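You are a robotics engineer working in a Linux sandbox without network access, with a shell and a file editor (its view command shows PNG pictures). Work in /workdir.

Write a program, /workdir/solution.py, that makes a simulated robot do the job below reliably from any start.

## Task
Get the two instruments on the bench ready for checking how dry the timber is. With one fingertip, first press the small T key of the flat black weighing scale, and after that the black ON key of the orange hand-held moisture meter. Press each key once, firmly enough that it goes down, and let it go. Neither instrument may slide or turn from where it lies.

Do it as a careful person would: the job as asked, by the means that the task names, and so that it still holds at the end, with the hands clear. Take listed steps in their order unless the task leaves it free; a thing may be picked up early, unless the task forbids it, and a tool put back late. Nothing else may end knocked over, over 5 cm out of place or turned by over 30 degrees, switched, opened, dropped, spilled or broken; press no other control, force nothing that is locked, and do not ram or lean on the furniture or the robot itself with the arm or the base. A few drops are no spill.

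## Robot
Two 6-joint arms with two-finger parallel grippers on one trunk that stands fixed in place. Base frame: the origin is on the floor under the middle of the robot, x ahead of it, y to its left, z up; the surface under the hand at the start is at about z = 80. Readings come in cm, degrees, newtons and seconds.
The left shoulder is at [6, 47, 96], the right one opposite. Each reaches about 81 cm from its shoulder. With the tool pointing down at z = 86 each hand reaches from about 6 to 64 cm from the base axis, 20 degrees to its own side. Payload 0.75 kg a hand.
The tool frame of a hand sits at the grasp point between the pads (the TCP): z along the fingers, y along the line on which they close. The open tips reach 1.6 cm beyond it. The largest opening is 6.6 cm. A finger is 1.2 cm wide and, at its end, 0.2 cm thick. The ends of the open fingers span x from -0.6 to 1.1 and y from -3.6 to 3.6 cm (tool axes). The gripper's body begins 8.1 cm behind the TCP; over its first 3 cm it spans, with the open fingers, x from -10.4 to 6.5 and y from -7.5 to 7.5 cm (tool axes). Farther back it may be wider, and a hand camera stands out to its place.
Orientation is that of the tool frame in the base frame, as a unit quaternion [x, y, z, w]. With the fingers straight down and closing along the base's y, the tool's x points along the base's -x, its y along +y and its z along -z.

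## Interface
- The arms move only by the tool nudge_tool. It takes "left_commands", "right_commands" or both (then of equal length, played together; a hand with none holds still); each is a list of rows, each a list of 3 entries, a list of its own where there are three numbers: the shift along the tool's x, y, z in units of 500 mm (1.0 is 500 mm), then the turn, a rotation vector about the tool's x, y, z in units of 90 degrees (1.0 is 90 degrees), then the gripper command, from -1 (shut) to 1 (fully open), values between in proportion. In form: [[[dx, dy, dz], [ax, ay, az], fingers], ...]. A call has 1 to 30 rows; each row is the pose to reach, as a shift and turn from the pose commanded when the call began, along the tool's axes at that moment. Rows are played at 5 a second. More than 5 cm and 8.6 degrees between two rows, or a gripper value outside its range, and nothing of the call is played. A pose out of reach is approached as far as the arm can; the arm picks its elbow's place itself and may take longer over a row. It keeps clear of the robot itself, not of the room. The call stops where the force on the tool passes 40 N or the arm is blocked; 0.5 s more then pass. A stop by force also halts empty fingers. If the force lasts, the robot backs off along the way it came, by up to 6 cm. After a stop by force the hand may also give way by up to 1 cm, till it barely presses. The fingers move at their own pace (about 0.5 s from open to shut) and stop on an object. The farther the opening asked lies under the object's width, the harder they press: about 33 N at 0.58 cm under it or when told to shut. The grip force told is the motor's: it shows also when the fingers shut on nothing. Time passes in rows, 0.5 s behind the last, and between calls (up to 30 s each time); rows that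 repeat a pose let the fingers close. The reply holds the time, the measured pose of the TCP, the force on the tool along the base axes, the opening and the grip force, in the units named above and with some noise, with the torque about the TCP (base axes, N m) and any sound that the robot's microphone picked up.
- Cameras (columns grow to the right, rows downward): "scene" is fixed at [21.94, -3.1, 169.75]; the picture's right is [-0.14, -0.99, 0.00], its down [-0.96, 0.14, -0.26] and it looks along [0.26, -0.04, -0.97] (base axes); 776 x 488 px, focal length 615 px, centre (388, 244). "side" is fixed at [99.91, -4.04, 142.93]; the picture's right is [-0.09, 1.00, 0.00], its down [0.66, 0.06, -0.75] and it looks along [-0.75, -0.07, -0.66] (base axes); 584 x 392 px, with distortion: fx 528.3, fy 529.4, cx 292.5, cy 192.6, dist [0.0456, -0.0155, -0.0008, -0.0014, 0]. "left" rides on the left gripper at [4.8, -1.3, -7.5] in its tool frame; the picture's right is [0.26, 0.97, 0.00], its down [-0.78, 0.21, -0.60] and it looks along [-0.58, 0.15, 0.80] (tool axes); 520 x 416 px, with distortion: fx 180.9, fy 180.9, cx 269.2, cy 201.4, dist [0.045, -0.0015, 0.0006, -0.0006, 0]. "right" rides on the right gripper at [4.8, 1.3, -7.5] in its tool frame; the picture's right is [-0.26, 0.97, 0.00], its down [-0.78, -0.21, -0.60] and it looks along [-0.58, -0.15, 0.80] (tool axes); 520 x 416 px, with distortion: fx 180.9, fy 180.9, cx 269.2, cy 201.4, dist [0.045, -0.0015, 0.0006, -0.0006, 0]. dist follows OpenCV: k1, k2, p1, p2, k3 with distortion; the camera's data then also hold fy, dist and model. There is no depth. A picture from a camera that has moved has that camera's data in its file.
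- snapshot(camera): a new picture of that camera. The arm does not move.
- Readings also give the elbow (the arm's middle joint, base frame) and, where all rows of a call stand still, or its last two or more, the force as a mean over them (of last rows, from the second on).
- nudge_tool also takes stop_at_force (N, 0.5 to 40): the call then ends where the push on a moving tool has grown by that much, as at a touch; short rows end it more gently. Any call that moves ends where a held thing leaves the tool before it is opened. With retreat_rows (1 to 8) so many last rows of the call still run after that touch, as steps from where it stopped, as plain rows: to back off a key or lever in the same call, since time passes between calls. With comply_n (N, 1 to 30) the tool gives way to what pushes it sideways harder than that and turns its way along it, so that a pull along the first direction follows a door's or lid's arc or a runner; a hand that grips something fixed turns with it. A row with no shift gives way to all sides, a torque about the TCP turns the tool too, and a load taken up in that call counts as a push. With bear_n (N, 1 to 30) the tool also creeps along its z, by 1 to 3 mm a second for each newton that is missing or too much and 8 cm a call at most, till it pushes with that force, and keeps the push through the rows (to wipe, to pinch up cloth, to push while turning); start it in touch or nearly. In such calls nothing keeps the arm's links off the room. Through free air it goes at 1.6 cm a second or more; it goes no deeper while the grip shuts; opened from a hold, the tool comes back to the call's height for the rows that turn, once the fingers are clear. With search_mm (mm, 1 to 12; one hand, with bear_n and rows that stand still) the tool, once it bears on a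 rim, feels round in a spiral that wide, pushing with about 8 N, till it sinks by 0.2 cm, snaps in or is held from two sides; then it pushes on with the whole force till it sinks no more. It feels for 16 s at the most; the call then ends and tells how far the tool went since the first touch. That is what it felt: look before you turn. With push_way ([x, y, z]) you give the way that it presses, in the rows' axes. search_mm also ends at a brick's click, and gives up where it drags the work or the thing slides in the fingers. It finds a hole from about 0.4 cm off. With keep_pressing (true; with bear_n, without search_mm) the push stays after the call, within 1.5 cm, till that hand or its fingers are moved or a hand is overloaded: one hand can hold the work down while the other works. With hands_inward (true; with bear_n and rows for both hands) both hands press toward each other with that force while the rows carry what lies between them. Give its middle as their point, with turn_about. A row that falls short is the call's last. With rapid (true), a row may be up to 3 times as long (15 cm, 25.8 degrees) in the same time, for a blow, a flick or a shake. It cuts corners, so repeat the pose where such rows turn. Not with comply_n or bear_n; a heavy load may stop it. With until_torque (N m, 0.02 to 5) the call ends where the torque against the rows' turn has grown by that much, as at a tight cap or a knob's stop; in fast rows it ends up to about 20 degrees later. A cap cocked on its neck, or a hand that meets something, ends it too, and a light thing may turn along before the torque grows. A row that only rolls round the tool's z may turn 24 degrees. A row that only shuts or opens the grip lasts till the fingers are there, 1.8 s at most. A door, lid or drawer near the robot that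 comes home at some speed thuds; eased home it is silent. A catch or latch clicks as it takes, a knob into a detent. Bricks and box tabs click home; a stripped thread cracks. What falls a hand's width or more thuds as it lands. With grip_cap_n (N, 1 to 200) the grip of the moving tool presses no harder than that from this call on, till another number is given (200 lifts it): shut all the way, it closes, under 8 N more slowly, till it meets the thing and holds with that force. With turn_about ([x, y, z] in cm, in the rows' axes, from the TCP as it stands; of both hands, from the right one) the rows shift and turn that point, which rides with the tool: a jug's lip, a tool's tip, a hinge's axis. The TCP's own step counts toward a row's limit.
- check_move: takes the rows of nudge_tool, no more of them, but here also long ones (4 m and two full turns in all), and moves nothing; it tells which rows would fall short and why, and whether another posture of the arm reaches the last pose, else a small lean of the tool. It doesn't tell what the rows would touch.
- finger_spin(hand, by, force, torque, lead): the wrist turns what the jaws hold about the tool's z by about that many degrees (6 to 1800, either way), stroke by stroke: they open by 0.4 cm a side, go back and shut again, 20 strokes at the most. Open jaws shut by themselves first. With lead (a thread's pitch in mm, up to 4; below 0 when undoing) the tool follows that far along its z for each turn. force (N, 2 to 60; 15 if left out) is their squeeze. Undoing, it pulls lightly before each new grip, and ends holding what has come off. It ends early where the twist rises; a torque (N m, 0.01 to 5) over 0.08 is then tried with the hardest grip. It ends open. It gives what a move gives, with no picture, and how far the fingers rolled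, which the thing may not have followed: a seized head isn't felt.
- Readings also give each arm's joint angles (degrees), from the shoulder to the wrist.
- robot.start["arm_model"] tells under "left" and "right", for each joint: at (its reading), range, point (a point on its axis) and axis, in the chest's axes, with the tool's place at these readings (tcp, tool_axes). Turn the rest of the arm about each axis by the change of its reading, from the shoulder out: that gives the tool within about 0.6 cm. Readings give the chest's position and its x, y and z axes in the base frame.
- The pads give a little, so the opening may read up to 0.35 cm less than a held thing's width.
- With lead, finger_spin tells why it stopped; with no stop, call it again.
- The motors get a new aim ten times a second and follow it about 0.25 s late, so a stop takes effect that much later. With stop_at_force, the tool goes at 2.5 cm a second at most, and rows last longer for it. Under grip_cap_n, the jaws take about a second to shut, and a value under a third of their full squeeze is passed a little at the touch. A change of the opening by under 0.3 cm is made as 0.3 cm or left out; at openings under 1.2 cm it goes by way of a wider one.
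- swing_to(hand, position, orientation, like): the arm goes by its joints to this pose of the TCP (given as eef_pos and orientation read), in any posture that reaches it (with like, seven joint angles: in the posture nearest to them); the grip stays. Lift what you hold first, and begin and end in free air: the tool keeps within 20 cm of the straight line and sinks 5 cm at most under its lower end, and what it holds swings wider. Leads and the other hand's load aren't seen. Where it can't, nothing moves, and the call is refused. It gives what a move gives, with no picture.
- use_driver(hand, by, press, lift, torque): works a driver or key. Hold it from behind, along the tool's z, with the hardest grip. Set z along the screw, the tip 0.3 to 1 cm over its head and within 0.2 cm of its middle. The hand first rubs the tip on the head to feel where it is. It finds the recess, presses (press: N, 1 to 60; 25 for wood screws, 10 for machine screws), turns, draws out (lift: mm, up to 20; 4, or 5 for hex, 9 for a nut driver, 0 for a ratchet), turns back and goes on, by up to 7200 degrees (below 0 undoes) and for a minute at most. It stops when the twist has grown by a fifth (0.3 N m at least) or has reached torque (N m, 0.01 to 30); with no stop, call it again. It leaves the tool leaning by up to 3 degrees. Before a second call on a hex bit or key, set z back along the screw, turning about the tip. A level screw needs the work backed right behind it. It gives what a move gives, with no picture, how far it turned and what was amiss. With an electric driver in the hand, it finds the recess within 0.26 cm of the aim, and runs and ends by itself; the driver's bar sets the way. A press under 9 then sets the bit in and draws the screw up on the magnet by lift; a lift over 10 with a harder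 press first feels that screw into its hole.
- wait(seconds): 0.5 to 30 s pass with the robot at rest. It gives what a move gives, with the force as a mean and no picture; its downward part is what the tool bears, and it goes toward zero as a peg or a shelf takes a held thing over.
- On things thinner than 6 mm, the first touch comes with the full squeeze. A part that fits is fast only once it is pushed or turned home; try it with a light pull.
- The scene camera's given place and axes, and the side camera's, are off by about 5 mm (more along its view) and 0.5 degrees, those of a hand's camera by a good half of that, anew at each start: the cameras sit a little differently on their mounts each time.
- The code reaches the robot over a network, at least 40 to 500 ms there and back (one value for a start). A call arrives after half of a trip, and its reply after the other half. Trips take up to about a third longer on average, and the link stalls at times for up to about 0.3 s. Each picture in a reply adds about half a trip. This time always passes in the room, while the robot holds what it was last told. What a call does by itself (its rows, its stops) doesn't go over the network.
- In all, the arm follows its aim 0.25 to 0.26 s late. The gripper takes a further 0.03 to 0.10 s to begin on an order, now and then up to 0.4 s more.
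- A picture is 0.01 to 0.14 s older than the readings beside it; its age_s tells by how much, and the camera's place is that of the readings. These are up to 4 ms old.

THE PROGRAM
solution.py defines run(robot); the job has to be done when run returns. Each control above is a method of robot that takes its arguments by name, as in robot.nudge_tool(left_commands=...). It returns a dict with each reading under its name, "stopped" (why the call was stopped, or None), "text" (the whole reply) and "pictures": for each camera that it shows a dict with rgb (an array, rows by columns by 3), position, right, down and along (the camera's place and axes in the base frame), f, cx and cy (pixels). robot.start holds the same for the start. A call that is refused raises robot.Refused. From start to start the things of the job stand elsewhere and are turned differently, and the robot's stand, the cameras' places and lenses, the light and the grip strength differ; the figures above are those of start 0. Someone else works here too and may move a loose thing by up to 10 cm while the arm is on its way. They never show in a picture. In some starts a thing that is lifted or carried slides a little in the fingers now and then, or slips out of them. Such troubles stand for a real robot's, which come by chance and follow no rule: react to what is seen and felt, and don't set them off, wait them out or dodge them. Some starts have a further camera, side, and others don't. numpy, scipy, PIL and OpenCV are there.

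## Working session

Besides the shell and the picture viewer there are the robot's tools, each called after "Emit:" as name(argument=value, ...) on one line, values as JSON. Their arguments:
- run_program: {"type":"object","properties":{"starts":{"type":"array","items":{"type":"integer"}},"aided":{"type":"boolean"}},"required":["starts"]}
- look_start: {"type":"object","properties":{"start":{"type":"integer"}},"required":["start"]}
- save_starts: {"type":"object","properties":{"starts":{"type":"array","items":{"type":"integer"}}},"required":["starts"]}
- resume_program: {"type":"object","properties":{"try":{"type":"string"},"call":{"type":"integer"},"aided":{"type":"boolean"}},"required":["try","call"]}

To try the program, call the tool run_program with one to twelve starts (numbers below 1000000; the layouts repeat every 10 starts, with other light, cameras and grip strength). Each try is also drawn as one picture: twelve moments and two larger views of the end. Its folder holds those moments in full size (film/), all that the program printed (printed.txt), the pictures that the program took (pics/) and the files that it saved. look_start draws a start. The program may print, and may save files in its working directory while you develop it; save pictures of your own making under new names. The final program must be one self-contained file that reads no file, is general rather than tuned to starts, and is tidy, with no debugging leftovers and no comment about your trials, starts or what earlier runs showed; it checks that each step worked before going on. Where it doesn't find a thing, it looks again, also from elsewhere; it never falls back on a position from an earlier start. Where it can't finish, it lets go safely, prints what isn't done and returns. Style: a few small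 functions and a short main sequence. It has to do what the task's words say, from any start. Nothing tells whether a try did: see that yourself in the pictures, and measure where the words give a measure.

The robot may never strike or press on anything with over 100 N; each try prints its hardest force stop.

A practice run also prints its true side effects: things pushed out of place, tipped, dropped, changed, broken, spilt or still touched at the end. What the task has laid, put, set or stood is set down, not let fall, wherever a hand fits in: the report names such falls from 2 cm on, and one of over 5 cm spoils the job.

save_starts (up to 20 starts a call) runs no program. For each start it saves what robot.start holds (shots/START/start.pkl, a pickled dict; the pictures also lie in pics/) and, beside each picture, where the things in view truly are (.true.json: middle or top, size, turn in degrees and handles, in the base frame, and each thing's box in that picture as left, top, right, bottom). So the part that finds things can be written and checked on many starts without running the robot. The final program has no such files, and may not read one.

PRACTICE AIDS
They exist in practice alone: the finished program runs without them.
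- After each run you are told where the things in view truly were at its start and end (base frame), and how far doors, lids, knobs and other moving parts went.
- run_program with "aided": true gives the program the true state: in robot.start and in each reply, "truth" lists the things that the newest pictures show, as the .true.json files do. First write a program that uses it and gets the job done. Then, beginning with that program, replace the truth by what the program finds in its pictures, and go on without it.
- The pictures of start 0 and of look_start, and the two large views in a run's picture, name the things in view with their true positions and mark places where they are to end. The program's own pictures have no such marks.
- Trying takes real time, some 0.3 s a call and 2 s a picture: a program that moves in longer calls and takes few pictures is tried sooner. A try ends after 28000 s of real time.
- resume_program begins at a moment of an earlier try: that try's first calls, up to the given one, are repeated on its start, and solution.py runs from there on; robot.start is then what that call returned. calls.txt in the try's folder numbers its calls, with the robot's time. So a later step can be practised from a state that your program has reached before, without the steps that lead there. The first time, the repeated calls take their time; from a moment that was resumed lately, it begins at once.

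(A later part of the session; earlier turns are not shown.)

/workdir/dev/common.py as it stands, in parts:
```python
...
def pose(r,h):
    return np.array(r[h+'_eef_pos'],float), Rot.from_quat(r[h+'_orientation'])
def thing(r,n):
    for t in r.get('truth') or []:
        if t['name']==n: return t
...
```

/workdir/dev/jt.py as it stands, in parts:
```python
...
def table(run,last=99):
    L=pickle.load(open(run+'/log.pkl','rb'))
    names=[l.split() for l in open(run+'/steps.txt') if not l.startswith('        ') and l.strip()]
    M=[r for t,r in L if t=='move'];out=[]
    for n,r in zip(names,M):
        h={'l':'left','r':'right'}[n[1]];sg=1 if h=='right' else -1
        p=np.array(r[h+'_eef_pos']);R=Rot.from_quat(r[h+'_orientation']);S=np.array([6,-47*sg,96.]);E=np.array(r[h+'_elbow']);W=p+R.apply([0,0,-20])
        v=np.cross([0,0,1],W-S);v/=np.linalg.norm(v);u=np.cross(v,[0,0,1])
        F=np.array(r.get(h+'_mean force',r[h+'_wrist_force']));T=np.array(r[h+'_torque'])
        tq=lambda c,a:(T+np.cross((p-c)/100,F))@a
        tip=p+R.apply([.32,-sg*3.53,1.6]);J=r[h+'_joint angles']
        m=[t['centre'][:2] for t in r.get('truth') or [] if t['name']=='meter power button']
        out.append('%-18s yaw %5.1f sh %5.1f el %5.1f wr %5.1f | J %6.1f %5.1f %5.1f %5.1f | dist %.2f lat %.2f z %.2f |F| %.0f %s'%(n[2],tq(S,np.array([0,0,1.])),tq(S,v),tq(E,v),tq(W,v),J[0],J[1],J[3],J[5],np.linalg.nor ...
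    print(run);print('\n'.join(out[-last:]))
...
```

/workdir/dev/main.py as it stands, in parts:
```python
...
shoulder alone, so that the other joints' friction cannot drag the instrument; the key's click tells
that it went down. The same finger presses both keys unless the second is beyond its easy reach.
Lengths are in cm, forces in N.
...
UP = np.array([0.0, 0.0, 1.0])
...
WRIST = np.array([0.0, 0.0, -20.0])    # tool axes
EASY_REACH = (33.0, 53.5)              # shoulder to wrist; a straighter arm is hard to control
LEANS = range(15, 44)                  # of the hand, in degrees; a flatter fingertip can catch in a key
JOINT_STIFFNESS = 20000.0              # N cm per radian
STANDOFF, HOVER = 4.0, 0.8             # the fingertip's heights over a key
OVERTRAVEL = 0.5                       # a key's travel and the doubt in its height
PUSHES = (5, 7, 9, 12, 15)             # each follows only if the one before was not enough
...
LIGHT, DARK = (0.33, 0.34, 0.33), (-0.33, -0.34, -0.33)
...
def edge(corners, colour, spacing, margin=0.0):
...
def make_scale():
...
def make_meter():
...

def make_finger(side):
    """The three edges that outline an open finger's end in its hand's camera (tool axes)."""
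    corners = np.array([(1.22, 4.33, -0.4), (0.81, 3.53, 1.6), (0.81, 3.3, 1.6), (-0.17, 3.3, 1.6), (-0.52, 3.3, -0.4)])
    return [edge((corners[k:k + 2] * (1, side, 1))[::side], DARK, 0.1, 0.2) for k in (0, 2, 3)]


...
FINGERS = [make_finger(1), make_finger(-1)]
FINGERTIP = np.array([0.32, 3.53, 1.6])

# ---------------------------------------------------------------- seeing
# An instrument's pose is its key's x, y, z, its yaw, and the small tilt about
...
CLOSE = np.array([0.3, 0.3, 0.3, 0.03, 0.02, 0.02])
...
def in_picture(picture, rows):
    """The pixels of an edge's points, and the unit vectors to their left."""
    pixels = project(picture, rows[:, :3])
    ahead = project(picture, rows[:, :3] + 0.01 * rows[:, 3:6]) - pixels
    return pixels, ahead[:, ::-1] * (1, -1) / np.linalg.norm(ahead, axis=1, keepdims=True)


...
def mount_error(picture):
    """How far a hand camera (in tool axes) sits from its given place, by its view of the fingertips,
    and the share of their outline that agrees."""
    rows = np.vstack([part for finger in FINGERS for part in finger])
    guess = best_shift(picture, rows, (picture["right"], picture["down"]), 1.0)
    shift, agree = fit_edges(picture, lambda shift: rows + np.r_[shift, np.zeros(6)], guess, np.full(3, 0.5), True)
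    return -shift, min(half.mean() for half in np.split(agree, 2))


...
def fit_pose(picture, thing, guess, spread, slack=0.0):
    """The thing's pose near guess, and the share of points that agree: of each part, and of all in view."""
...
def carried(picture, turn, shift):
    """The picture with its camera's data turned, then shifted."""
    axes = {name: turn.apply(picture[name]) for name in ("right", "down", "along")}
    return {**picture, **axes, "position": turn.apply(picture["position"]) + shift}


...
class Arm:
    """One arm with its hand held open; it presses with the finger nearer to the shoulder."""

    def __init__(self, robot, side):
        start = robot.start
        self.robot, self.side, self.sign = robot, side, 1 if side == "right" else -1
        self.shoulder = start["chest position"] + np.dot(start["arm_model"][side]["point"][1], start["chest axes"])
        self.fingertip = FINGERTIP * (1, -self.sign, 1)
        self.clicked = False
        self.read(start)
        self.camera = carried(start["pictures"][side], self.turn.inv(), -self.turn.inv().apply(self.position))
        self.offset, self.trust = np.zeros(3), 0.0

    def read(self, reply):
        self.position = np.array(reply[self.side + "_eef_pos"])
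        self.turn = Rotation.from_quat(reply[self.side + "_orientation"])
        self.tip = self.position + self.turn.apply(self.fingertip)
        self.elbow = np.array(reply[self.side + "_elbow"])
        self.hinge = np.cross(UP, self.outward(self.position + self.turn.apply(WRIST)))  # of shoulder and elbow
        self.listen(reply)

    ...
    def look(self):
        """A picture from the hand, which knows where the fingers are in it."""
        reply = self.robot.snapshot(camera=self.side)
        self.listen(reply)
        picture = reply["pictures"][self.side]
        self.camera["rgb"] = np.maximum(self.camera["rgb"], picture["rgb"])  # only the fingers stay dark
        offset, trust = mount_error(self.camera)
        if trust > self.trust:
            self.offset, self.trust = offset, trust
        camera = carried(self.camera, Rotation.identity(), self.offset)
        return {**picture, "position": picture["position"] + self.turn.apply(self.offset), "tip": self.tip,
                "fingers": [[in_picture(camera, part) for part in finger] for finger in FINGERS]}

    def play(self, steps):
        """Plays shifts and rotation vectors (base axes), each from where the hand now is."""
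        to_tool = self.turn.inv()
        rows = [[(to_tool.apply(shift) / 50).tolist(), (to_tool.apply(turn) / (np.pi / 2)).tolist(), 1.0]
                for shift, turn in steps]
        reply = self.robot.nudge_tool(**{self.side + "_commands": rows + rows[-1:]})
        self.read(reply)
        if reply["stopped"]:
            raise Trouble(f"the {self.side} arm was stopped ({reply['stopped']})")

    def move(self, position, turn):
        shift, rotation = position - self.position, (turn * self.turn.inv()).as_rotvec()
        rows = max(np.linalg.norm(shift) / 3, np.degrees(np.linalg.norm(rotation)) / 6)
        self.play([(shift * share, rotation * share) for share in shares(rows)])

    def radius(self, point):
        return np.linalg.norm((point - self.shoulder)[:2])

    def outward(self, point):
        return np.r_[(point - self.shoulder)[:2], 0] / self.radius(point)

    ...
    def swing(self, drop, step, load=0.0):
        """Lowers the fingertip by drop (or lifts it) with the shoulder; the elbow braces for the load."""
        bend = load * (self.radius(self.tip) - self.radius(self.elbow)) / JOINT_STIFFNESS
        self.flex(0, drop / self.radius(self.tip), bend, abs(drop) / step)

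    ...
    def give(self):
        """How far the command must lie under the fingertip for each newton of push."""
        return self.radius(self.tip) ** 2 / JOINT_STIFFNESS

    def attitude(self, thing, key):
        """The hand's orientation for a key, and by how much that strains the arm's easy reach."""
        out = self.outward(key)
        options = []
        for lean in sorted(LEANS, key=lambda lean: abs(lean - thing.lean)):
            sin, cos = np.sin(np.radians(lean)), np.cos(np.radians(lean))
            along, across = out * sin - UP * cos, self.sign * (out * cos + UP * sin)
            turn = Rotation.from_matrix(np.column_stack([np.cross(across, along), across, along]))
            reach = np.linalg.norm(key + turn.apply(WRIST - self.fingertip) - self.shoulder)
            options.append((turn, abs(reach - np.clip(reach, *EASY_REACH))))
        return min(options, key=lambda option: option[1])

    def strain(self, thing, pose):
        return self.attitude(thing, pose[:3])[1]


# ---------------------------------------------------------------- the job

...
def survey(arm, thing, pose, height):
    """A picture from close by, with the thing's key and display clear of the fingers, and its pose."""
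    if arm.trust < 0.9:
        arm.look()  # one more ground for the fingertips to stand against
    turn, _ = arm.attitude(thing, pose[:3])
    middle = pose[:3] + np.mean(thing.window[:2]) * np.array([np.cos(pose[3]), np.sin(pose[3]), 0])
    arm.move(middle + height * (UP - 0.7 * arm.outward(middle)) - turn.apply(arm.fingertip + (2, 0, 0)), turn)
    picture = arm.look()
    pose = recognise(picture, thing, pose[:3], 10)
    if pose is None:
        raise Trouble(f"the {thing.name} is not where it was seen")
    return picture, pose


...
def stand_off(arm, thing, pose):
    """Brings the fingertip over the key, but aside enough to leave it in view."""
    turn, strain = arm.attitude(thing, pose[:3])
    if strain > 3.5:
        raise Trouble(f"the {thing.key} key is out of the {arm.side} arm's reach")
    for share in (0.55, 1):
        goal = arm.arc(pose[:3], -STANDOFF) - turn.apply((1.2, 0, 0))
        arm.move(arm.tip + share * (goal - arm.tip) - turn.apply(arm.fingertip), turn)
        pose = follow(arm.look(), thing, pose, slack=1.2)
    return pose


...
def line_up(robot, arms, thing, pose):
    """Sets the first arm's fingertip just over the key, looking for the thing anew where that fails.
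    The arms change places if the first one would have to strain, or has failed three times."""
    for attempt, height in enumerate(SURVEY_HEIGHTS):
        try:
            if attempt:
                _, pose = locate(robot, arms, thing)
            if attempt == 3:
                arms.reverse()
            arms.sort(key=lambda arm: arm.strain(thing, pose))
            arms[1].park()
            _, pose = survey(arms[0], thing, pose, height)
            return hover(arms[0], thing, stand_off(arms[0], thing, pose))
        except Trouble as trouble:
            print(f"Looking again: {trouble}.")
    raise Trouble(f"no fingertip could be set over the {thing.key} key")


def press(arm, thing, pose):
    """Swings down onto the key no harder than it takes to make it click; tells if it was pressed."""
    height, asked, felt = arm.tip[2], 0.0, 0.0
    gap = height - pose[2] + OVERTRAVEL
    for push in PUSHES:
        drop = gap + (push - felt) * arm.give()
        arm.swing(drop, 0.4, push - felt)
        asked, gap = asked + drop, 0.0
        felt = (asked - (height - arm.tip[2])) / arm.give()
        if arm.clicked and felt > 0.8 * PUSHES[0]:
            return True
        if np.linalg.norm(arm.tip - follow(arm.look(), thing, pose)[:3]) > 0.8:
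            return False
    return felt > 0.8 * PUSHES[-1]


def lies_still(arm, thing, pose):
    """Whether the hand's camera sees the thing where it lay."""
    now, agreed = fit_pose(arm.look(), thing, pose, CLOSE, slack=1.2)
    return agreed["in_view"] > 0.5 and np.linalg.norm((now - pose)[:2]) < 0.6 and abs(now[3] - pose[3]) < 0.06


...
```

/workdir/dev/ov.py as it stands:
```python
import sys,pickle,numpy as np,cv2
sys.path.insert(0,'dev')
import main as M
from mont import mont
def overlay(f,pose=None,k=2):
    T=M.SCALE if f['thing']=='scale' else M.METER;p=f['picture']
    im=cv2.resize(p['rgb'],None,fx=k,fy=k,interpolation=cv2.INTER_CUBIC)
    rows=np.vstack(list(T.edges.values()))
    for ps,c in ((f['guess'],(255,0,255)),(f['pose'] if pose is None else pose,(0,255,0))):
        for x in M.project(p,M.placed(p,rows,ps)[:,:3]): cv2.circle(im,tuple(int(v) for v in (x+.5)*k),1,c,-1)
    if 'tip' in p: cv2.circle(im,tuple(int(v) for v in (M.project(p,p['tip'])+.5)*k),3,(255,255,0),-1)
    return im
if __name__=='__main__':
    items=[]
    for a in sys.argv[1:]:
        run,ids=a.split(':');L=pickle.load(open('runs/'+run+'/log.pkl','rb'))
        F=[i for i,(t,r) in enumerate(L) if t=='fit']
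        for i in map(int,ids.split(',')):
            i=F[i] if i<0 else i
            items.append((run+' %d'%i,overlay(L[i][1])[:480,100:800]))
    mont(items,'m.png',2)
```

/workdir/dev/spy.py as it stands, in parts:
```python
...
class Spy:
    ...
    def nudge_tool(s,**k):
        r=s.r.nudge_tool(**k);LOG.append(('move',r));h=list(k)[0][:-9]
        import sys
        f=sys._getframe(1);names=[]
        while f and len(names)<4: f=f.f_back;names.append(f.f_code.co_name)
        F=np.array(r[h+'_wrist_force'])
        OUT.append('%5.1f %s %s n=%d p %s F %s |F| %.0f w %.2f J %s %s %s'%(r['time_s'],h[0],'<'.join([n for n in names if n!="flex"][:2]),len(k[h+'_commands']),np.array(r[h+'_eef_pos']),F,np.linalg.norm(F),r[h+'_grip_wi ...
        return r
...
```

Emit:
run_program(starts=[121,122,123,125,127,129], aided=true)

```text
start 121: the program ran to its end; ended at 95 s after 85 calls; force stops 0; side effects: moisture meter is still touched; meter key is still touched; picture: runs/015_start121/film.png
truly, at the start (base frame, cm): kitchen scale tare button middle [51.5, -18.6, 81.9], slid to -0.0 (shut 0.0, open 0.2); meter power button middle [34.8, 6.5, 82.3], slid to -0.0 (shut 0.0, open 0.2); kitchen scale middle [46.0, -10.0, 80.9], turned 0.0 degrees; moisture meter middle [35.4, 10.6, 81.1], turned 82.0 degrees; fine sanding block middle [63.3, 6.5, 81.3], turned -1.0 degrees; medium sanding block middle [62.9, 15.0, 81.3], turned -5.0 degrees; paint brush middle [51.5, -29.0, 80.7], turned -88.0 degrees; coarse sanding block middle [62.5, 23.5, 81.3], turned -3.0 degrees; wax tin lid middle [59.0, -33.0, 83.2], turned -90.0 degrees; wax tin middle [59.0, -33.0, 81.7], turned -90.0 degrees; felt buffer middle [73.5, 11.0, 82.4], turned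 -90.0 degrees; oak bowl middle [68.0, -17.0, 82.9], turned -90.0 degrees
truly, at the end (base frame, cm): kitchen scale tare button middle [51.5, -18.6, 81.9], slid to -0.0 (shut 0.0, open 0.2); meter power button middle [34.3, 5.6, 82.2], slid to 0.12 (shut 0.0, open 0.2); kitchen scale middle [46.0, -10.0, 80.9], turned 0.0 degrees; moisture meter middle [34.9, 9.7, 81.1], turned 82.0 degrees; fine sanding block middle [63.3, 6.5, 81.3], turned -1.0 degrees; medium sanding block middle [62.9, 15.0, 81.3], turned -5.0 degrees; coarse sanding block middle [62.5, 23.5, 81.3], turned -3.0 degrees; felt buffer middle [73.5, 11.0, 82.4], turned -90.0 degrees; paint brush middle [51.5, -29.0, 80.7], turned -88.0 degrees; wax stick middle [71.5, 23.0, 81.0], turned -82.0 degrees; bowl gouge middle [60.9, 59.0, 81.7], turned 91.0 degrees; parting tool middle [53.2, 72.0, 81.7], turned 89.0 degrees; oak bowl middle [68.0, -17.0, 82.9], turned -90.0 degrees
truly, parts that move: kitchen scale tare button slides from 0 (shut) to 2 (open) mm: -0 at the start, -0 to -0 on the way, -0 at the end; meter power button slides from 0 (shut) to 2 (open) mm: -0 at the start, -0 to 1.5 on the way, 1.2 at the end

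start 122: the program ran to its end; ended at 118 s after 96 calls; force stops 0; side effects: scale is still touched; scale tare is still touched; picture: runs/015_start122/film.png
truly, at the start (base frame, cm): kitchen scale tare button middle [23.2, -16.0, 81.9], slid to -0.0 (shut 0.0, open 0.2); meter power button middle [43.4, 9.5, 82.3], slid to -0.0 (shut 0.0, open 0.2); kitchen scale middle [33.2, -13.8, 80.9], turned -110.0 degrees; moisture meter middle [47.4, 10.4, 81.1], turned 13.0 degrees; medium sanding block middle [62.9, 10.0, 81.3], turned -5.0 degrees; paint brush middle [51.5, -34.0, 80.7], turned -88.0 degrees; coarse sanding block middle [62.5, 18.5, 81.3], turned -3.0 degrees; fine sanding block middle [63.3, 1.5, 81.3], turned -1.0 degrees; wax tin lid middle [59.0, -38.0, 83.2], turned -90.0 degrees; wax tin middle [59.0, -38.0, 81.7], turned -90.0 degrees; oak bowl middle [68.0, -22.0, 82.9], turned -90.0 degrees
truly, at the end (base frame, cm): kitchen scale tare button middle [23.2, -16.0, 81.8], slid to 0.11 (shut 0.0, open 0.2); meter power button middle [43.4, 9.5, 82.3], slid to -0.0 (shut 0.0, open 0.2); kitchen scale middle [33.2, -13.7, 80.9], turned -110.0 degrees; moisture meter middle [47.4, 10.4, 81.1], turned 13.0 degrees; paint brush middle [51.5, -34.0, 80.7], turned -88.0 degrees; wax tin lid middle [59.0, -38.0, 83.2], turned -90.0 degrees; wax tin middle [59.0, -38.0, 81.7], turned -90.0 degrees; fine sanding block middle [63.3, 1.5, 81.3], turned -1.0 degrees; oak bowl middle [68.0, -22.0, 82.9], turned -90.0 degrees
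truly, parts that move: kitchen scale tare button slides from 0 (shut) to 2 (open) mm: -0 at the start, -0 to 2 on the way, 1.1 at the end; meter power button slides from 0 (shut) to 2 (open) mm: -0 at the start, -0 to -0 on the way, -0 at the end

start 123: the program ran to its end; ended at 125 s after 84 calls; force stops 0; side effects: moisture meter is still touched; meter key is still touched; picture: runs/015_start123/film.png
truly, at the start (base frame, cm): kitchen scale tare button middle [28.0, -16.6, 81.9], slid to -0.0 (shut 0.0, open 0.2); meter power button middle [37.7, 4.1, 82.3], slid to -0.0 (shut 0.0, open 0.2); kitchen scale middle [36.5, -10.9, 80.9], turned -89.0 degrees; moisture meter middle [35.2, 7.5, 81.1], turned 126.0 degrees; paint brush middle [51.5, -29.0, 80.7], turned -88.0 degrees; wax tin lid middle [59.0, -33.0, 83.2], turned -90.0 degrees; wax tin middle [59.0, -33.0, 81.7], turned -90.0 degrees; oak bowl middle [68.0, -17.0, 82.9], turned -90.0 degrees; felt wax block middle [70.0, -32.5, 81.1]; fine sanding block middle [63.3, 6.5, 81.3], turned -1.0 degrees; medium sanding block middle [62.9, 15.0, 81.3], turned -5.0 degrees
truly, at the end (base frame, cm): kitchen scale tare button middle [28.0, -16.6, 81.9], slid to -0.0 (shut 0.0, open 0.2); meter power button middle [37.0, 3.3, 82.2], slid to 0.12 (shut 0.0, open 0.2); kitchen scale middle [36.5, -10.9, 80.9], turned -89.0 degrees; moisture meter middle [34.6, 6.7, 81.1], turned 125.0 degrees; fine sanding block middle [63.3, 6.5, 81.3], turned -1.0 degrees; medium sanding block middle [62.9, 15.0, 81.3], turned -5.0 degrees; coarse sanding block middle [62.5, 23.5, 81.3], turned -3.0 degrees; felt buffer middle [73.5, 11.0, 82.4], turned -90.0 degrees; paint brush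 middle [51.5, -29.0, 80.7], turned -88.0 degrees; oak bowl middle [68.0, -17.0, 82.9], turned -90.0 degrees; wax stick middle [71.5, 23.0, 81.0], turned -82.0 degrees; bowl gouge middle [60.9, 59.0, 81.7], turned 91.0 degrees; parting tool middle [53.2, 72.0, 81.7], turned 89.0 degrees; oil cup middle [80.0, -3.0, 82.3], turned -90.0 degrees; wax tin lid middle [59.0, -33.0, 83.2], turned -90.0 degrees; wax tin middle [59.0, -33.0, 81.7], turned -90.0 degrees
truly, parts that move: kitchen scale tare button slides from 0 (shut) to 2 (open) mm: -0 at the start, -0 to -0 on the way, -0 at the end; meter power button slides from 0 (shut) to 2 (open) mm: -0 at the start, -0 to 1.5 on the way, 1.2 at the end

start 125: the program ran to its end; ended at 90 s after 74 calls; force stops 0; side effects: scale is still touched; scale tare is still touched; picture: runs/015_start125/film.png
truly, at the start (base frame, cm): kitchen scale tare button middle [33.7, -3.8, 81.9], slid to -0.0 (shut 0.0, open 0.2); meter power button middle [38.3, 15.3, 82.3], slid to -0.0 (shut 0.0, open 0.2); kitchen scale middle [43.8, -2.4, 80.9], turned -115.0 degrees; moisture meter middle [37.0, 19.2, 81.1], turned 109.0 degrees; coarse sanding block middle [62.5, 23.5, 81.3], turned -3.0 degrees; medium sanding block middle [62.9, 15.0, 81.3], turned -5.0 degrees; wax stick middle [71.5, 23.0, 81.0], turned -82.0 degrees; fine sanding block middle [63.3, 6.5, 81.3], turned -1.0 degrees; paint brush middle [51.5, -29.0, 80.7], turned -88.0 degrees; bowl gouge middle [60.8, 59.0, 81.7], turned 91.0 degrees; pencil middle [76.0, 35.0, 80.4], turned 86.0 degrees; felt buffer middle [73.5, 11.0, 82.4], turned -90.0 degrees; skew scraper middle [66.8, 62.0, 81.8], turned 88.0 degrees; wax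 tin lid middle [59.0, -33.0, 83.2], turned -90.0 degrees
truly, at the end (base frame, cm): kitchen scale tare button middle [33.7, -3.8, 81.8], slid to 0.12 (shut 0.0, open 0.2); meter power button middle [38.3, 15.3, 82.3], slid to -0.0 (shut 0.0, open 0.2); kitchen scale middle [43.8, -2.4, 80.9], turned -115.0 degrees; moisture meter middle [37.0, 19.2, 81.1], turned 109.0 degrees; paint brush middle [51.5, -29.0, 80.7], turned -88.0 degrees; fine sanding block middle [63.3, 6.5, 81.3], turned -1.0 degrees; medium sanding block middle [62.9, 15.0, 81.3], turned -5.0 degrees; oak bowl middle [68.0, -17.0, 82.9], turned -90.0 degrees; wax tin lid middle [59.0, -33.0, 83.2], turned -90.0 degrees; wax tin middle [59.0, -33.0, 81.7], turned -90.0 degrees; coarse sanding block middle [62.5, 23.5, 81.3], turned -3.0 degrees; felt buffer middle [73.5, 11.0, 82.4], turned -90.0 degrees
truly, parts that move: kitchen scale tare button slides from 0 (shut) to 2 (open) mm: -0 at the start, -0 to 2 on the way, 1.2 at the end; meter power button slides from 0 (shut) to 2 (open) mm: -0 at the start, -0 to -0 on the way, -0 at the end

start 127: the program ran to its end; ended at 137 s after 105 calls; force stops 0; side effects: scale is still touched; scale tare is still touched; picture: runs/015_start127/film.png
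truly, at the start (base frame, cm): kitchen scale tare button middle [51.1, -8.9, 81.9], slid to -0.0 (shut 0.0, open 0.2); meter power button middle [37.3, 2.6, 82.3], slid to -0.0 (shut 0.0, open 0.2); kitchen scale middle [42.8, -14.8, 80.9], turned 93.0 degrees; moisture meter middle [41.4, 2.3, 81.1], turned -3.0 degrees; medium sanding block middle [62.9, 10.0, 81.3], turned -5.0 degrees; coarse sanding block middle [62.5, 18.5, 81.3], turned -3.0 degrees; paint brush middle [51.5, -34.0, 80.7], turned -88.0 degrees; fine sanding block middle [63.3, 1.5, 81.3], turned -1.0 degrees; wax tin lid middle [59.0, -38.0, 83.2], turned -90.0 degrees; wax tin middle [59.0, -38.0, 81.7], turned -90.0 degrees; oak bowl middle [68.0, -22.0, 82.9], turned -90.0 degrees; wax stick middle [71.5, 18.0, 81.0], turned -82.0 degrees; felt buffer middle [73.5, 6.0, 82.4], turned -90.0 degrees
truly, at the end (base frame, cm): kitchen scale tare button middle [51.1, -8.9, 81.8], slid to 0.13 (shut 0.0, open 0.2); meter power button middle [37.3, 2.6, 82.3], slid to -0.0 (shut 0.0, open 0.2); kitchen scale middle [42.8, -14.8, 80.9], turned 93.0 degrees; moisture meter middle [41.4, 2.3, 81.1], turned -3.0 degrees; fine sanding block middle [63.3, 1.5, 81.3], turned -1.0 degrees; oak bowl middle [68.0, -22.0, 82.9], turned -90.0 degrees; medium sanding block middle [62.9, 10.0, 81.3], turned -5.0 degrees; felt buffer middle [73.5, 6.0, 82.4], turned -90.0 degrees; paint brush middle [51.5, -34.0, 80.7], turned -88.0 degrees; oil cup middle [80.0, -8.0, 82.3], turned -90.0 degrees; coarse sanding block middle [62.5, 18.5, 81.3], turned -3.0 degrees; wax tin lid middle [59.0, -38.0, 83.2], turned -90.0 degrees; wax tin middle [59.0, -38.0, 81.7], turned -90.0 degrees; wax stick middle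 [71.5, 18.0, 81.0], turned -82.0 degrees; finishing oil bottle middle [84.0, 0.5, 87.9], turned -90.0 degrees; felt wax block middle [70.0, -37.5, 81.1]
truly, parts that move: kitchen scale tare button slides from 0 (shut) to 2 (open) mm: -0 at the start, -0 to 2 on the way, 1.3 at the end; meter power button slides from 0 (shut) to 2 (open) mm: -0 at the start, -0 to -0 on the way, -0 at the end

start 129: the program ran to its end; ended at 101 s after 82 calls; force stops 0; side effects: moisture meter is still touched; meter key is still touched; picture: runs/015_start129/film.png
truly, at the start (base frame, cm): kitchen scale tare button middle [51.5, -23.6, 81.9], slid to -0.0 (shut 0.0, open 0.2); meter power button middle [38.3, 11.6, 82.3], slid to -0.0 (shut 0.0, open 0.2); kitchen scale middle [46.0, -15.0, 80.9], turned 0.0 degrees; moisture meter middle [34.3, 10.6, 81.1], turned -165.0 degrees; paint brush middle [51.5, -34.0, 80.7], turned -88.0 degrees; wax tin lid middle [59.0, -38.0, 83.2], turned -90.0 degrees; wax tin middle [59.0, -38.0, 81.7], turned -90.0 degrees; oak bowl middle [68.0, -22.0, 82.9], turned -90.0 degrees; medium sanding block middle [62.9, 10.0, 81.3], turned -5.0 degrees; coarse sanding block middle [62.5, 18.5, 81.3], turned -3.0 degrees; felt wax block middle [70.0, -37.5, 81.1]; fine sanding block middle [63.3, 1.5, 81.3], turned -1.0 degrees; wax stick middle [71.5, 18.0, 81.0], turned -82.0 degrees
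truly, at the end (base frame, cm): kitchen scale tare button middle [51.5, -23.6, 81.9], slid to -0.0 (shut 0.0, open 0.2); meter power button middle [37.8, 11.0, 82.1], slid to 0.13 (shut 0.0, open 0.2); kitchen scale middle [46.0, -15.0, 80.9], turned 0.0 degrees; moisture meter middle [33.8, 10.0, 81.1], turned -166.0 degrees; medium sanding block middle [62.9, 10.0, 81.3], turned -5.0 degrees; coarse sanding block middle [62.5, 18.5, 81.3], turned -3.0 degrees; fine sanding block middle [63.3, 1.5, 81.3], turned -1.0 degrees; wax stick middle [71.5, 18.0, 81.0], turned -82.0 degrees; felt buffer middle [73.5, 6.0, 82.4], turned -90.0 degrees; parting tool middle [53.1, 67.0, 81.7], turned 89.0 degrees; bowl gouge middle [60.8, 54.0, 81.7], turned 91.0 degrees; pencil middle [76.0, 30.0, 80.4], turned 86.0 degrees; skew scraper middle [66.8, 57.0, 81.8], turned 88.0 degrees
truly, parts that move: kitchen scale tare button slides from 0 (shut) to 2 (open) mm: -0 at the start, -0 to -0 on the way, -0 at the end; meter power button slides from 0 (shut) to 2 (open) mm: -0 at the start, -0 to 1.5 on the way, 1.3 at the end
```

```bash
cd /workdir && for r in runs/015_*; do echo $r; grep KEY $r/steps.txt; done
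```

```text
runs/015_start121
        KEY ON lean 35.4 true 36.2 r 61 aim 0.32 4.5:15 6.0:15 7.8:15 9.9:15 13.0:15 15.9:15
        KEY ON lean 39.5 true 40.2 r 60 aim 0.26 4.5:15 5.9:15 7.9:15 10.0:15 12.8:15 15.8:15
        KEY ON lean 42.1 true 43.0 r 60 aim 0.08 4.6:15 5.9:15 7.9:15 9.9:15 12.8:15 15.8:15
        KEY ON lean 45.0 true 46.1 r 59 aim 0.23 4.3:15 5.6:12 THROUGH
runs/015_start122
        KEY T lean 35.1 true 34.1 r 65 aim 0.15 4.4:20 5.9:20 7.9:20 9.9:20 13.0:20 15.8:20
        KEY T lean 38.9 true 37.9 r 66 aim 0.36 4.4:20 6.0:20 8.0:20 10.0:20 12.9:20 16.0:20
        KEY T lean 41.5 true 40.5 r 65 aim 0.32 4.2:20 5.9:20 7.9:20 10.0:20 12.9:20 16.0:20
        KEY T lean 44.9 true 43.9 r 66 aim 0.36 4.1:20 5.9:20 7.9:20 9.9:20 12.9:20 16.0:20
        KEY T lean 48.3 true 47.4 r 65 aim 0.25 4.2:20 5.9:20 7.8:11 THROUGH
runs/015_start123
        KEY ON lean 35.6 true 36.2 r 60 aim 0.18 4.2:15 5.9:15 8.0:15 9.9:15 12.8:15 16.0:15
        KEY ON lean 39.5 true 40.2 r 60 aim 0.27 4.3:15 5.9:15 7.9:15 9.9:15 12.9:15 15.8:15
        KEY ON lean 42.3 true 43.1 r 59 aim 0.30 4.3:15 5.9:15 8.0:15 9.9:15 12.9:15 15.8:15
        KEY ON lean 45.3 true 45.8 r 59 aim 0.32 4.3:15 5.9:15 7.5:12 THROUGH
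runs/015_start125
        KEY T lean 35.5 true 36.3 r 58 aim 0.26 3.9:20 6.0:20 7.9:20 10.0:20 12.9:20 15.9:20
        KEY T lean 39.0 true 39.7 r 58 aim 0.19 3.7:20 5.9:20 7.9:20 10.0:20 13.0:20 15.9:20
        KEY T lean 42.2 true 42.9 r 58 aim 0.19 3.5:20 6.0:20 7.9:20 10.0:20 12.9:20 15.9:20
        KEY T lean 45.3 true 46.0 r 58 aim 0.26 4.0:20 5.9:20 8.0:20 9.9:20 12.7:12 THROUGH
runs/015_start127
        KEY T lean 34.7 true 35.5 r 59 aim 0.11 3.4:20 6.0:20 7.9:20 9.9:20 12.9:20 15.9:20
        KEY T lean 38.5 true 39.4 r 59 aim 0.10 4.1:16 5.7:20 7.8:20 9.9:20 12.7:20 15.9:20
        KEY T lean 42.4 true 43.2 r 59 aim 0.34 3.7:20 5.9:20 8.0:20 9.9:20 12.8:20 16.0:20
        KEY T lean 45.0 true 45.6 r 59 aim 0.10 3.9:20 5.9:20 7.8:20 9.9:20 12.9:20 15.9:20
        KEY T lean 47.8 true 48.6 r 59 aim 0.06 3.9:20 5.7:20 8.0:20 9.9:20 12.9:20 15.8:13 THROUGH
runs/015_start129
        KEY ON lean 34.9 true 36.6 r 67 aim 0.10 4.1:15 6.0:15 7.9:15 9.9:15 12.9:15 16.0:15
        KEY ON lean 39.1 true 40.8 r 67 aim 0.25 4.2:15 5.9:15 7.9:15 10.0:15 12.9:15 15.9:15
        KEY ON lean 42.0 true 43.5 r 66 aim 0.09 4.1:15 5.9:15 7.9:15 9.9:15 13.0:15 16.0:15
        KEY ON lean 45.2 true 46.6 r 66 aim 0.17 4.0:15 5.9:15 7.9:15 10.0:15 12.5:13 THROUGH
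```

```bash
cd /workdir && python dev/jt.py 99 runs/015_start121 | sed -n '6,34p' | cut -c1-150; python dev/jt.py 99 runs/015_start129 | sed -n '8,22p' | cut -c1-150
```

```text
move<stand_off     yaw   0.5 sh  -0.5 el   3.8 wr   2.7 | J   59.7  36.8  74.2  31.1 | dist 61.95 lat 64.33 z 86.53 |F| 18 [[34.8, 6.5]]
steer<hover        yaw  -0.4 sh  -0.2 el   3.1 wr   2.3 | J   60.5  36.8  74.0  30.9 | dist 62.06 lat 65.40 z 86.64 |F| 14 [[34.8, 6.5]]
steer<hover        yaw  -0.2 sh  -0.2 el   2.8 wr   1.8 | J   60.9  36.8  74.0  30.8 | dist 62.11 lat 65.83 z 86.66 |F| 13 [[34.8, 6.5]]
swing<hover        yaw   0.6 sh  -0.5 el   2.6 wr   1.7 | J   61.0  39.8  73.9  31.0 | dist 62.11 lat 65.35 z 83.56 |F| 13 [[34.8, 6.5]]
swing<ramp         yaw  -0.7 sh  -3.4 el   1.6 wr   1.6 | J   60.9  40.9  73.7  31.0 | dist 62.17 lat 65.04 z 82.45 |F| 19 [[34.9, 6.6]]
swing<ramp         yaw  -0.5 sh  -6.8 el  -3.8 wr  -0.6 | J   60.9  40.9  73.7  30.9 | dist 62.18 lat 65.06 z 82.45 |F| 12 [[34.9, 6.6]]
swing<ramp         yaw  -0.7 sh -10.8 el  -8.4 wr  -2.6 | J   60.9  40.9  73.9  30.4 | dist 62.25 lat 65.12 z 82.41 |F| 19 [[34.9, 6.6]]
swing<ramp         yaw   0.3 sh  -9.8 el  -5.7 wr  -1.3 | J   60.9  40.9  73.9  30.4 | dist 62.24 lat 65.11 z 82.39 |F| 17 [[34.9, 6.7]]
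swing<ramp         yaw  -0.4 sh -12.4 el  -7.9 wr  -2.4 | J   60.9  40.9  74.0  30.3 | dist 62.26 lat 65.12 z 82.39 |F| 20 [[34.9, 6.7]]
swing<ramp         yaw  -0.9 sh -16.7 el -12.8 wr  -4.1 | J   60.9  40.9  74.1  30.2 | dist 62.28 lat 65.13 z 82.37 |F| 29 [[34.9, 6.7]]
swing<rise         yaw   0.2 sh   5.1 el   2.3 wr   0.2 | J   60.9  35.9  74.8  31.6 | dist 61.54 lat 65.33 z 87.00 |F| 10 [[34.7, 6.3]]
swing<rise         yaw  -0.3 sh   2.5 el  -1.8 wr  -1.5 | J   60.9  29.5  74.8  31.4 | dist 61.58 lat 66.11 z 93.88 |F| 16 [[34.7, 6.3]]
move<survey        yaw   0.4 sh   1.1 el  -4.4 wr  -2.5 | J   59.7  24.6  86.2  26.8 | dist 58.04 lat 60.97 z 91.91 |F| 21 [[34.7, 6.3]]
move<stand_off     yaw  -0.0 sh  -0.1 el   3.7 wr   2.4 | J   59.6  27.6  83.8  25.0 | dist 59.69 lat 62.54 z 90.84 |F| 15 [[34.7, 6.3]]
move<stand_off     yaw   0.5 sh  -0.1 el   4.2 wr   2.6 | J   59.6  34.4  80.3  23.2 | dist 61.68 lat 64.09 z 86.48 |F| 18 [[34.7, 6.3]]
steer<hover        yaw   0.0 sh  -0.4 el   3.1 wr   1.7 | J   60.3  34.4  80.0  23.4 | dist 61.80 lat 65.07 z 86.67 |F| 15 [[34.7, 6.3]]
steer<hover        yaw  -0.7 sh  -2.2 el  -0.3 wr   0.4 | J   60.7  34.4  80.0  23.3 | dist 61.80 lat 65.39 z 86.67 |F| 6 [[34.7, 6.3]]
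swing<hover        yaw   0.1 sh  -2.6 el  -0.9 wr   0.1 | J   60.8  37.4  80.0  23.1 | dist 61.86 lat 64.97 z 83.48 |F| 6 [[34.7, 6.3]]
swing<ramp         yaw  -0.2 sh  -5.9 el  -3.1 wr  -0.6 | J   60.8  38.4  80.0  23.1 | dist 61.87 lat 64.68 z 82.43 |F| 11 [[34.7, 6.3]]
swing<ramp         yaw   0.2 sh  -5.4 el  -0.4 wr   0.5 | J   60.8  38.5  80.0  23.1 | dist 61.87 lat 64.66 z 82.41 |F| 17 [[34.7, 6.3]]
swing<ramp         yaw  -0.4 sh  -8.8 el  -4.2 wr  -1.0 | J   60.8  38.5  80.0  22.9 | dist 61.91 lat 64.71 z 82.40 |F| 16 [[34.7, 6.3]]
swing<ramp         yaw   0.1 sh -10.2 el  -5.7 wr  -1.6 | J   60.7  38.5  80.0  22.9 | dist 61.91 lat 64.71 z 82.39 |F| 17 [[34.7, 6.3]]
swing<ramp         yaw  -0.3 sh -12.1 el  -6.7 wr  -1.9 | J   60.8  38.5  80.1  22.8 | dist 61.91 lat 64.70 z 82.35 |F| 20 [[34.7, 6.3]]
swing<ramp         yaw  -0.1 sh -17.1 el -11.9 wr  -3.5 | J   60.8  38.5  80.2  22.5 | dist 61.93 lat 64.71 z 82.31 |F| 29 [[34.7, 6.3]]
swing<rise         yaw  -0.4 sh   3.4 el  -0.7 wr  -1.2 | J   60.8  33.3  80.7  23.7 | dist 61.38 lat 65.06 z 87.21 |F| 14 [[34.5, 6.0]]
swing<rise         yaw  -0.5 sh   1.3 el  -3.9 wr  -2.2 | J   60.8  27.1  80.9  23.6 | dist 61.33 lat 65.79 z 93.77 |F| 21 [[34.5, 6.0]]
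move<survey        yaw   0.5 sh   2.0 el  -3.6 wr  -2.0 | J   59.6  22.8  90.5  21.6 | dist 57.60 lat 60.44 z 91.72 |F| 20 [[34.5, 6.0]]
move<stand_off     yaw   0.8 sh  -0.7 el   3.5 wr   2.2 | J   59.4  25.9  88.4  19.1 | dist 59.31 lat 62.04 z 90.71 |F| 16 [[34.5, 6.0]]
move<stand_off     yaw  -0.2 sh  -0.2 el   3.9 wr   2.1 | J   59.4  33.1  84.1  17.7 | dist 61.64 lat 63.80 z 86.43 |F| 17 [[34.5, 6.0]]
steer<hover        yaw  -0.1 sh  -1.5 el  -0.4 wr  -0.0 | J   60.3  52.0  46.9  43.3 | dist 68.14 lat 71.60 z 86.00 |F| 5 [[38.3, 11.6]]
swing<hover        yaw  -0.6 sh   1.2 el   4.3 wr   3.3 | J   60.3  54.6  47.1  43.4 | dist 68.02 lat 70.86 z 82.73 |F| 22 [[38.3, 11.6]]
swing<ramp         yaw   0.6 sh  -2.1 el   3.0 wr   3.2 | J   60.3  55.3  47.1  43.3 | dist 68.07 lat 70.74 z 81.95 |F| 27 [[38.3, 11.7]]
swing<ramp         yaw  -0.1 sh  -7.1 el  -2.9 wr   0.2 | J   60.3  55.3  47.0  43.3 | dist 68.08 lat 70.74 z 81.94 |F| 14 [[38.3, 11.7]]
swing<ramp         yaw  -0.4 sh  -5.6 el   1.0 wr   2.8 | J   60.3  55.4  47.0  43.3 | dist 68.07 lat 70.72 z 81.93 |F| 29 [[38.3, 11.7]]
swing<ramp         yaw   0.2 sh  -6.9 el  -0.3 wr   2.1 | J   60.3  55.4  47.1  43.2 | dist 68.10 lat 70.76 z 81.91 |F| 27 [[38.3, 11.7]]
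swing<ramp         yaw  -1.3 sh -15.6 el -11.5 wr  -4.2 | J   60.3  55.3  47.1  43.0 | dist 68.12 lat 70.76 z 81.90 |F| 27 [[38.3, 11.7]]
swing<ramp         yaw  -0.5 sh -18.0 el -13.5 wr  -5.1 | J   60.2  55.3  47.2  43.0 | dist 68.13 lat 70.73 z 81.89 |F| 31 [[38.3, 11.7]]
swing<rise         yaw  -0.3 sh   6.0 el   4.1 wr   1.2 | J   60.3  50.8  47.7  44.2 | dist 67.60 lat 71.07 z 86.61 |F| 10 [[38.1, 11.4]]
swing<rise         yaw  -0.5 sh   1.1 el  -2.8 wr  -2.9 | J   60.4  43.7  47.7  44.0 | dist 67.66 lat 71.98 z 94.98 |F| 21 [[38.1, 11.4]]
move<survey        yaw  -0.5 sh   0.3 el  -4.9 wr  -2.6 | J   60.8  24.5  86.9  25.9 | dist 57.99 lat 61.65 z 91.64 |F| 21 [[38.1, 11.4]]
move<stand_off     yaw   0.8 sh   1.3 el   5.8 wr   3.1 | J   59.9  34.3  73.2  28.8 | dist 63.03 lat 66.30 z 90.32 |F| 23 [[38.1, 11.4]]
move<stand_off     yaw   0.4 sh   1.6 el   6.0 wr   3.9 | J   59.2  47.6  56.8  33.8 | dist 67.72 lat 69.83 z 85.94 |F| 28 [[38.1, 11.4]]
steer<hover        yaw  -0.6 sh  -1.3 el   0.6 wr   1.1 | J   60.0  48.0  55.5  34.6 | dist 67.93 lat 70.93 z 86.17 |F| 8 [[38.1, 11.4]]
steer<hover        yaw  -1.0 sh  -1.8 el  -0.2 wr   0.4 | J   60.3  48.0  55.5  34.6 | dist 67.95 lat 71.34 z 86.18 |F| 6 [[38.1, 11.4]]
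```

```bash
cd /workdir && cp dev/main.py dev/main_v2.py && python - <<'EOF'
s=open('dev/main.py').read()
def rep(a,b):
    global s
    assert s.count(a)==1,(s.count(a),a)
    s=s.replace(a,b)
rep("The same finger presses both keys unless the second is beyond its easy reach.","The same finger presses both keys, unless its arm cannot get to the second.")
rep('''EASY_REACH = (33.0, 53.5)              # shoulder to wrist; a straighter arm is hard to control
LEANS = range(15, 44)                  # of the hand, in degrees; a flatter fingertip can catch in a key
''','''EASY_REACH = (33.0, 54.0)              # shoulder to wrist
STRETCH = 2.8                          # beyond that; a straighter arm is hard to control
OPEN, NARROW = 6.6, 2.0                # openings; the narrow one takes the pressing finger farther out
LEANS = {OPEN: range(15, 37), NARROW: range(32, 45)}  # degrees; a flatter fingertip can catch in a key
''')
a=s.index('def make_finger(');b=s.index('# ---------------------------------------------------------------- seeing')
s=s[:a]+'''def finger_outline(side, opening):
    """The three edges that outline a finger's end in its hand's camera (tool axes)."""
    corners = np.array([(1.22, 1.03, -0.4), (0.81, 0.23, 1.6), (0.81, 0, 1.6), (-0.17, 0, 1.6), (-0.52, 0, -0.4)])
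    corners = (corners + (0, opening / 2, 0)) * (1, side, 1)
    return [edge(corners[k:k + 2][::side], DARK, 0.1, 0.2) for k in (0, 2, 3)]


SCALE, METER = make_scale(), make_meter()

'''+s[b:]
rep("np.vstack([part for finger in FINGERS for part in finger])","np.vstack(finger_outline(1, OPEN) + finger_outline(-1, OPEN))")
rep('by its view of the fingertips,','by its view of the open fingers,')
rep('''One arm with its hand held open; it presses with the finger nearer to the shoulder.''','''One arm; it leans its hand outward and presses with the finger nearer to the shoulder.''')
rep('''        self.fingertip = FINGERTIP * (1, -self.sign, 1)
        self.clicked = False
''','''        self.grip, self.clicked = OPEN, False
''')
rep('''    def read(self, reply):
''','''    def fingertip(self, opening):
        """The middle of the pressing finger's end (tool axes)."""
        return np.array([0.32, -self.sign * (opening / 2 + 0.23), 1.6])

    def read(self, reply):
''')
rep('''        self.tip = self.position + self.turn.apply(self.fingertip)
''','''        self.opening = reply[self.side + "_grip_width"]
        self.tip = self.position + self.turn.apply(self.fingertip(self.opening))
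''')
rep('''        self.camera["rgb"] = np.maximum(self.camera["rgb"], picture["rgb"])  # only the fingers stay dark
        offset, trust = mount_error(self.camera)
        if trust > self.trust:
            self.offset, self.trust = offset, trust
        camera = carried(self.camera, Rotation.identity(), self.offset)
        return {**picture, "position": picture["position"] + self.turn.apply(self.offset), "tip": self.tip,
                "fingers": [[in_picture(camera, part) for part in finger] for finger in FINGERS]}
''','''        if self.opening > OPEN - 0.05:
            self.calibrate(picture)
        camera = carried(self.camera, Rotation.identity(), self.offset)
        fingers = [[in_picture(camera, part) for part in finger_outline(side, self.opening)] for side in (1, -1)]
        return dict(picture, position=picture["position"] + self.turn.apply(self.offset), tip=self.tip, fingers=fingers)

    def calibrate(self, picture):
        """Finds where the camera sits from the brightest of all its pictures, in which only the fingers stay dark."""
        self.camera["rgb"] = np.maximum(self.camera["rgb"], picture["rgb"])
        offset, trust = mount_error(self.camera)
        if trust > self.trust:
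            self.offset, self.trust = offset, trust
''')
rep('''        to_tool = self.turn.inv()
        rows = [[(to_tool.apply(shift) / 50).tolist(), (to_tool.apply(turn) / (np.pi / 2)).tolist(), 1.0]''','''        to_tool, fingers = self.turn.inv(), 2 * self.grip / OPEN - 1
        rows = [[(to_tool.apply(shift) / 50).tolist(), (to_tool.apply(turn) / (np.pi / 2)).tolist(), fingers]''')
rep('''    def move(self, position, turn):
''','''    def move(self, position, turn, opening=OPEN):
        self.grip = opening
''')
a=s.index('    def attitude(');b=s.index('# ---------------------------------------------------------------- the job')
s=s[:a]+'''    def attitude(self, thing, key):
        """The hand's orientation and opening for a key, and how far they take the arm out of easy reach."""
        out = self.outward(key)
        options = []
        for opening, leans in LEANS.items():
            for lean in sorted(leans, key=lambda lean: abs(lean - thing.lean)):
                sin, cos = np.sin(np.radians(lean)), np.cos(np.radians(lean))
                along, across = out * sin - UP * cos, self.sign * (out * cos + UP * sin)
                turn = Rotation.from_matrix(np.column_stack([np.cross(across, along), across, along]))
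                reach = np.linalg.norm(key + turn.apply(WRIST - self.fingertip(opening)) - self.shoulder)
                options.append((turn, opening, abs(reach - np.clip(reach, *EASY_REACH))))
        return min(options, key=lambda option: option[2])


'''+s[b:]
rep('''    turn, _ = arm.attitude(thing, pose[:3])
''','''    turn = arm.attitude(thing, pose[:3])[0]
''')
rep("turn.apply(arm.fingertip + (2, 0, 0)), turn)","turn.apply(arm.fingertip(OPEN) + (2, 0, 0)), turn)")
rep('''    turn, strain = arm.attitude(thing, pose[:3])
    if strain > 3.5:''','''    turn, opening, stretch = arm.attitude(thing, pose[:3])
    if stretch > STRETCH + 1:''')
rep("- turn.apply(arm.fingertip), turn)","- turn.apply(arm.fingertip(opening)), turn, opening)")
rep("arms.sort(key=lambda arm: arm.strain(thing, pose))","arms.sort(key=lambda arm: max(arm.attitude(thing, pose[:3])[2], STRETCH))")
rep("The arms change places if the first one would have to strain, or has failed three times.","The arms change places only if the first cannot reach the key, or has failed three times.")
a=s.index('def press(');b=s.index('def lies_still(')
s=s[:a]+'''def on_key(arm, thing, pose):
    """Whether the hand's camera sees the fingertip on the key."""
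    now, agreed = fit_pose(arm.look(), thing, pose, CLOSE)
    return agreed["in_view"] > 0.5 and np.linalg.norm(arm.tip - now[:3]) < 0.8


def press(arm, thing, pose):
    """Swings down onto the key until it clicks, and back off it; tells if it was pressed."""
    height, asked, felt = arm.tip[2], 0.0, 0.0
    gap = height - pose[2] + OVERTRAVEL
    for push in PUSHES:
        drop = gap + (push - felt) * arm.give()
        arm.swing(drop, 0.4, push - felt)
        asked, gap = asked + drop, 0.0
        felt = (asked - (height - arm.tip[2])) / arm.give()
        if (arm.clicked and felt > 0.8 * PUSHES[0]) or not on_key(arm, thing, pose):
            break
    arm.swing(-(felt + 15) * arm.give() - 1, 0.6, -felt)
    return arm.clicked or felt > 0.9 * PUSHES[-1]


'''+s[b:]
open('dev/main.py','w').write(s)
s=open('dev/spy.py').read()
s=s.replace("OUT.append('%5.1f %s %s n=%d p","OUT.append('%5.1f %s %s n=%d lean %.0f p").replace("len(k[h+'_commands']),","len(k[h+'_commands']),np.degrees(np.arccos(-Rotation.from_quat(r[h+'_orientation']).apply([0,0,1])[2])),")
open('dev/spy.py','w').write(s)
s=open('dev/jt.py').read()
s=s.replace("[.32,-sg*3.53,1.6]","[.32,-sg*(r[h+'_grip_width']/2+.23),1.6]").replace("m=[t['centre'][:2] for t in r.get('truth') or [] if t['name']=='meter power button']","m=[(t['now'],*t['centre'][:2]) for t in r.get('truth') or [] if t['name'].endswith(' button')]+[r.get('heard') or '']")
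open('dev/jt.py','w').write(s)
EOF
grep -n "FINGERTIP\|FINGERS" dev/main.py dev/ov.py dev/t5.py; python - <<'EOF'
import sys,pickle,numpy as np
sys.path.insert(0,'/workdir/dev')
import main as M, main_v1 as V
print(max(abs(a-b).max() for s,f in zip((1,-1),V.FINGERS) for a,b in zip(M.finger_outline(s,6.6),f)))
class R: start=pickle.load(open('/workdir/shots/0/start.pkl','rb'))
arms=[M.Arm(R,'left'),M.Arm(R,'right')]
lay={0:((56.5,-23.6),(46,8.2)),1:((51.5,-18.6),(34.8,6.5)),2:((23.2,-16),(43.4,9.5)),3:((28,-16.6),(37.7,4.1)),4:((40.2,-10.8),(42,19.8)),5:((33.7,-3.8),(38.3,15.3)),6:((51.5,-23.6),(34.8,2.9)),7:((51.1,-8.9),(37.3,2.6)),8:((35.7,-16.2),(34,18.2)),9:((51.5,-23.6),(38.3,11.6))}
for k,(t,o) in lay.items():
    out=[];a=min(arms,key=lambda a:max(a.radius(np.r_[t,82]),a.radius(np.r_[o,82])))
    for th,p in ((M.SCALE,np.r_[t,82.1]),(M.METER,np.r_[o,82.4])):
        tu,op,st=a.attitude(th,p);out.append('%s %s r %.0f lean %.0f open %.1f st %.1f'%(th.key,a.side[0],a.radius(p),np.degrees(np.arccos(-tu.apply([0,0,1])[2])),op,st))
    print(k,' | '.join(out))
EOF
cat dev/main.py dev/spy.py > solution.py
```

```text
0.0
0 T r r 56 lean 35 open 6.6 st 0.0 | ON r r 68 lean 44 open 2.0 st 0.1
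1 T r r 54 lean 35 open 6.6 st 0.0 | ON r r 61 lean 29 open 6.6 st 0.0
2 T l r 65 lean 36 open 2.0 st 0.0 | ON l r 53 lean 20 open 6.6 st 0.0
3 T r r 38 lean 23 open 6.6 st 0.0 | ON r r 60 lean 27 open 6.6 st 0.0
4 T l r 67 lean 41 open 2.0 st 0.0 | ON l r 45 lean 20 open 6.6 st 0.0
5 T l r 58 lean 35 open 6.6 st 0.0 | ON l r 45 lean 20 open 6.6 st 0.0
6 T r r 51 lean 35 open 6.6 st 0.0 | ON r r 58 lean 21 open 6.6 st 0.0
7 T r r 59 lean 35 open 6.6 st 0.0 | ON r r 59 lean 24 open 6.6 st 0.0
8 T l r 70 lean 44 open 2.0 st 1.8 | ON l r 40 lean 20 open 6.6 st 0.0
9 T r r 51 lean 35 open 6.6 st 0.0 | ON r r 67 lean 41 open 2.0 st 0.0
```

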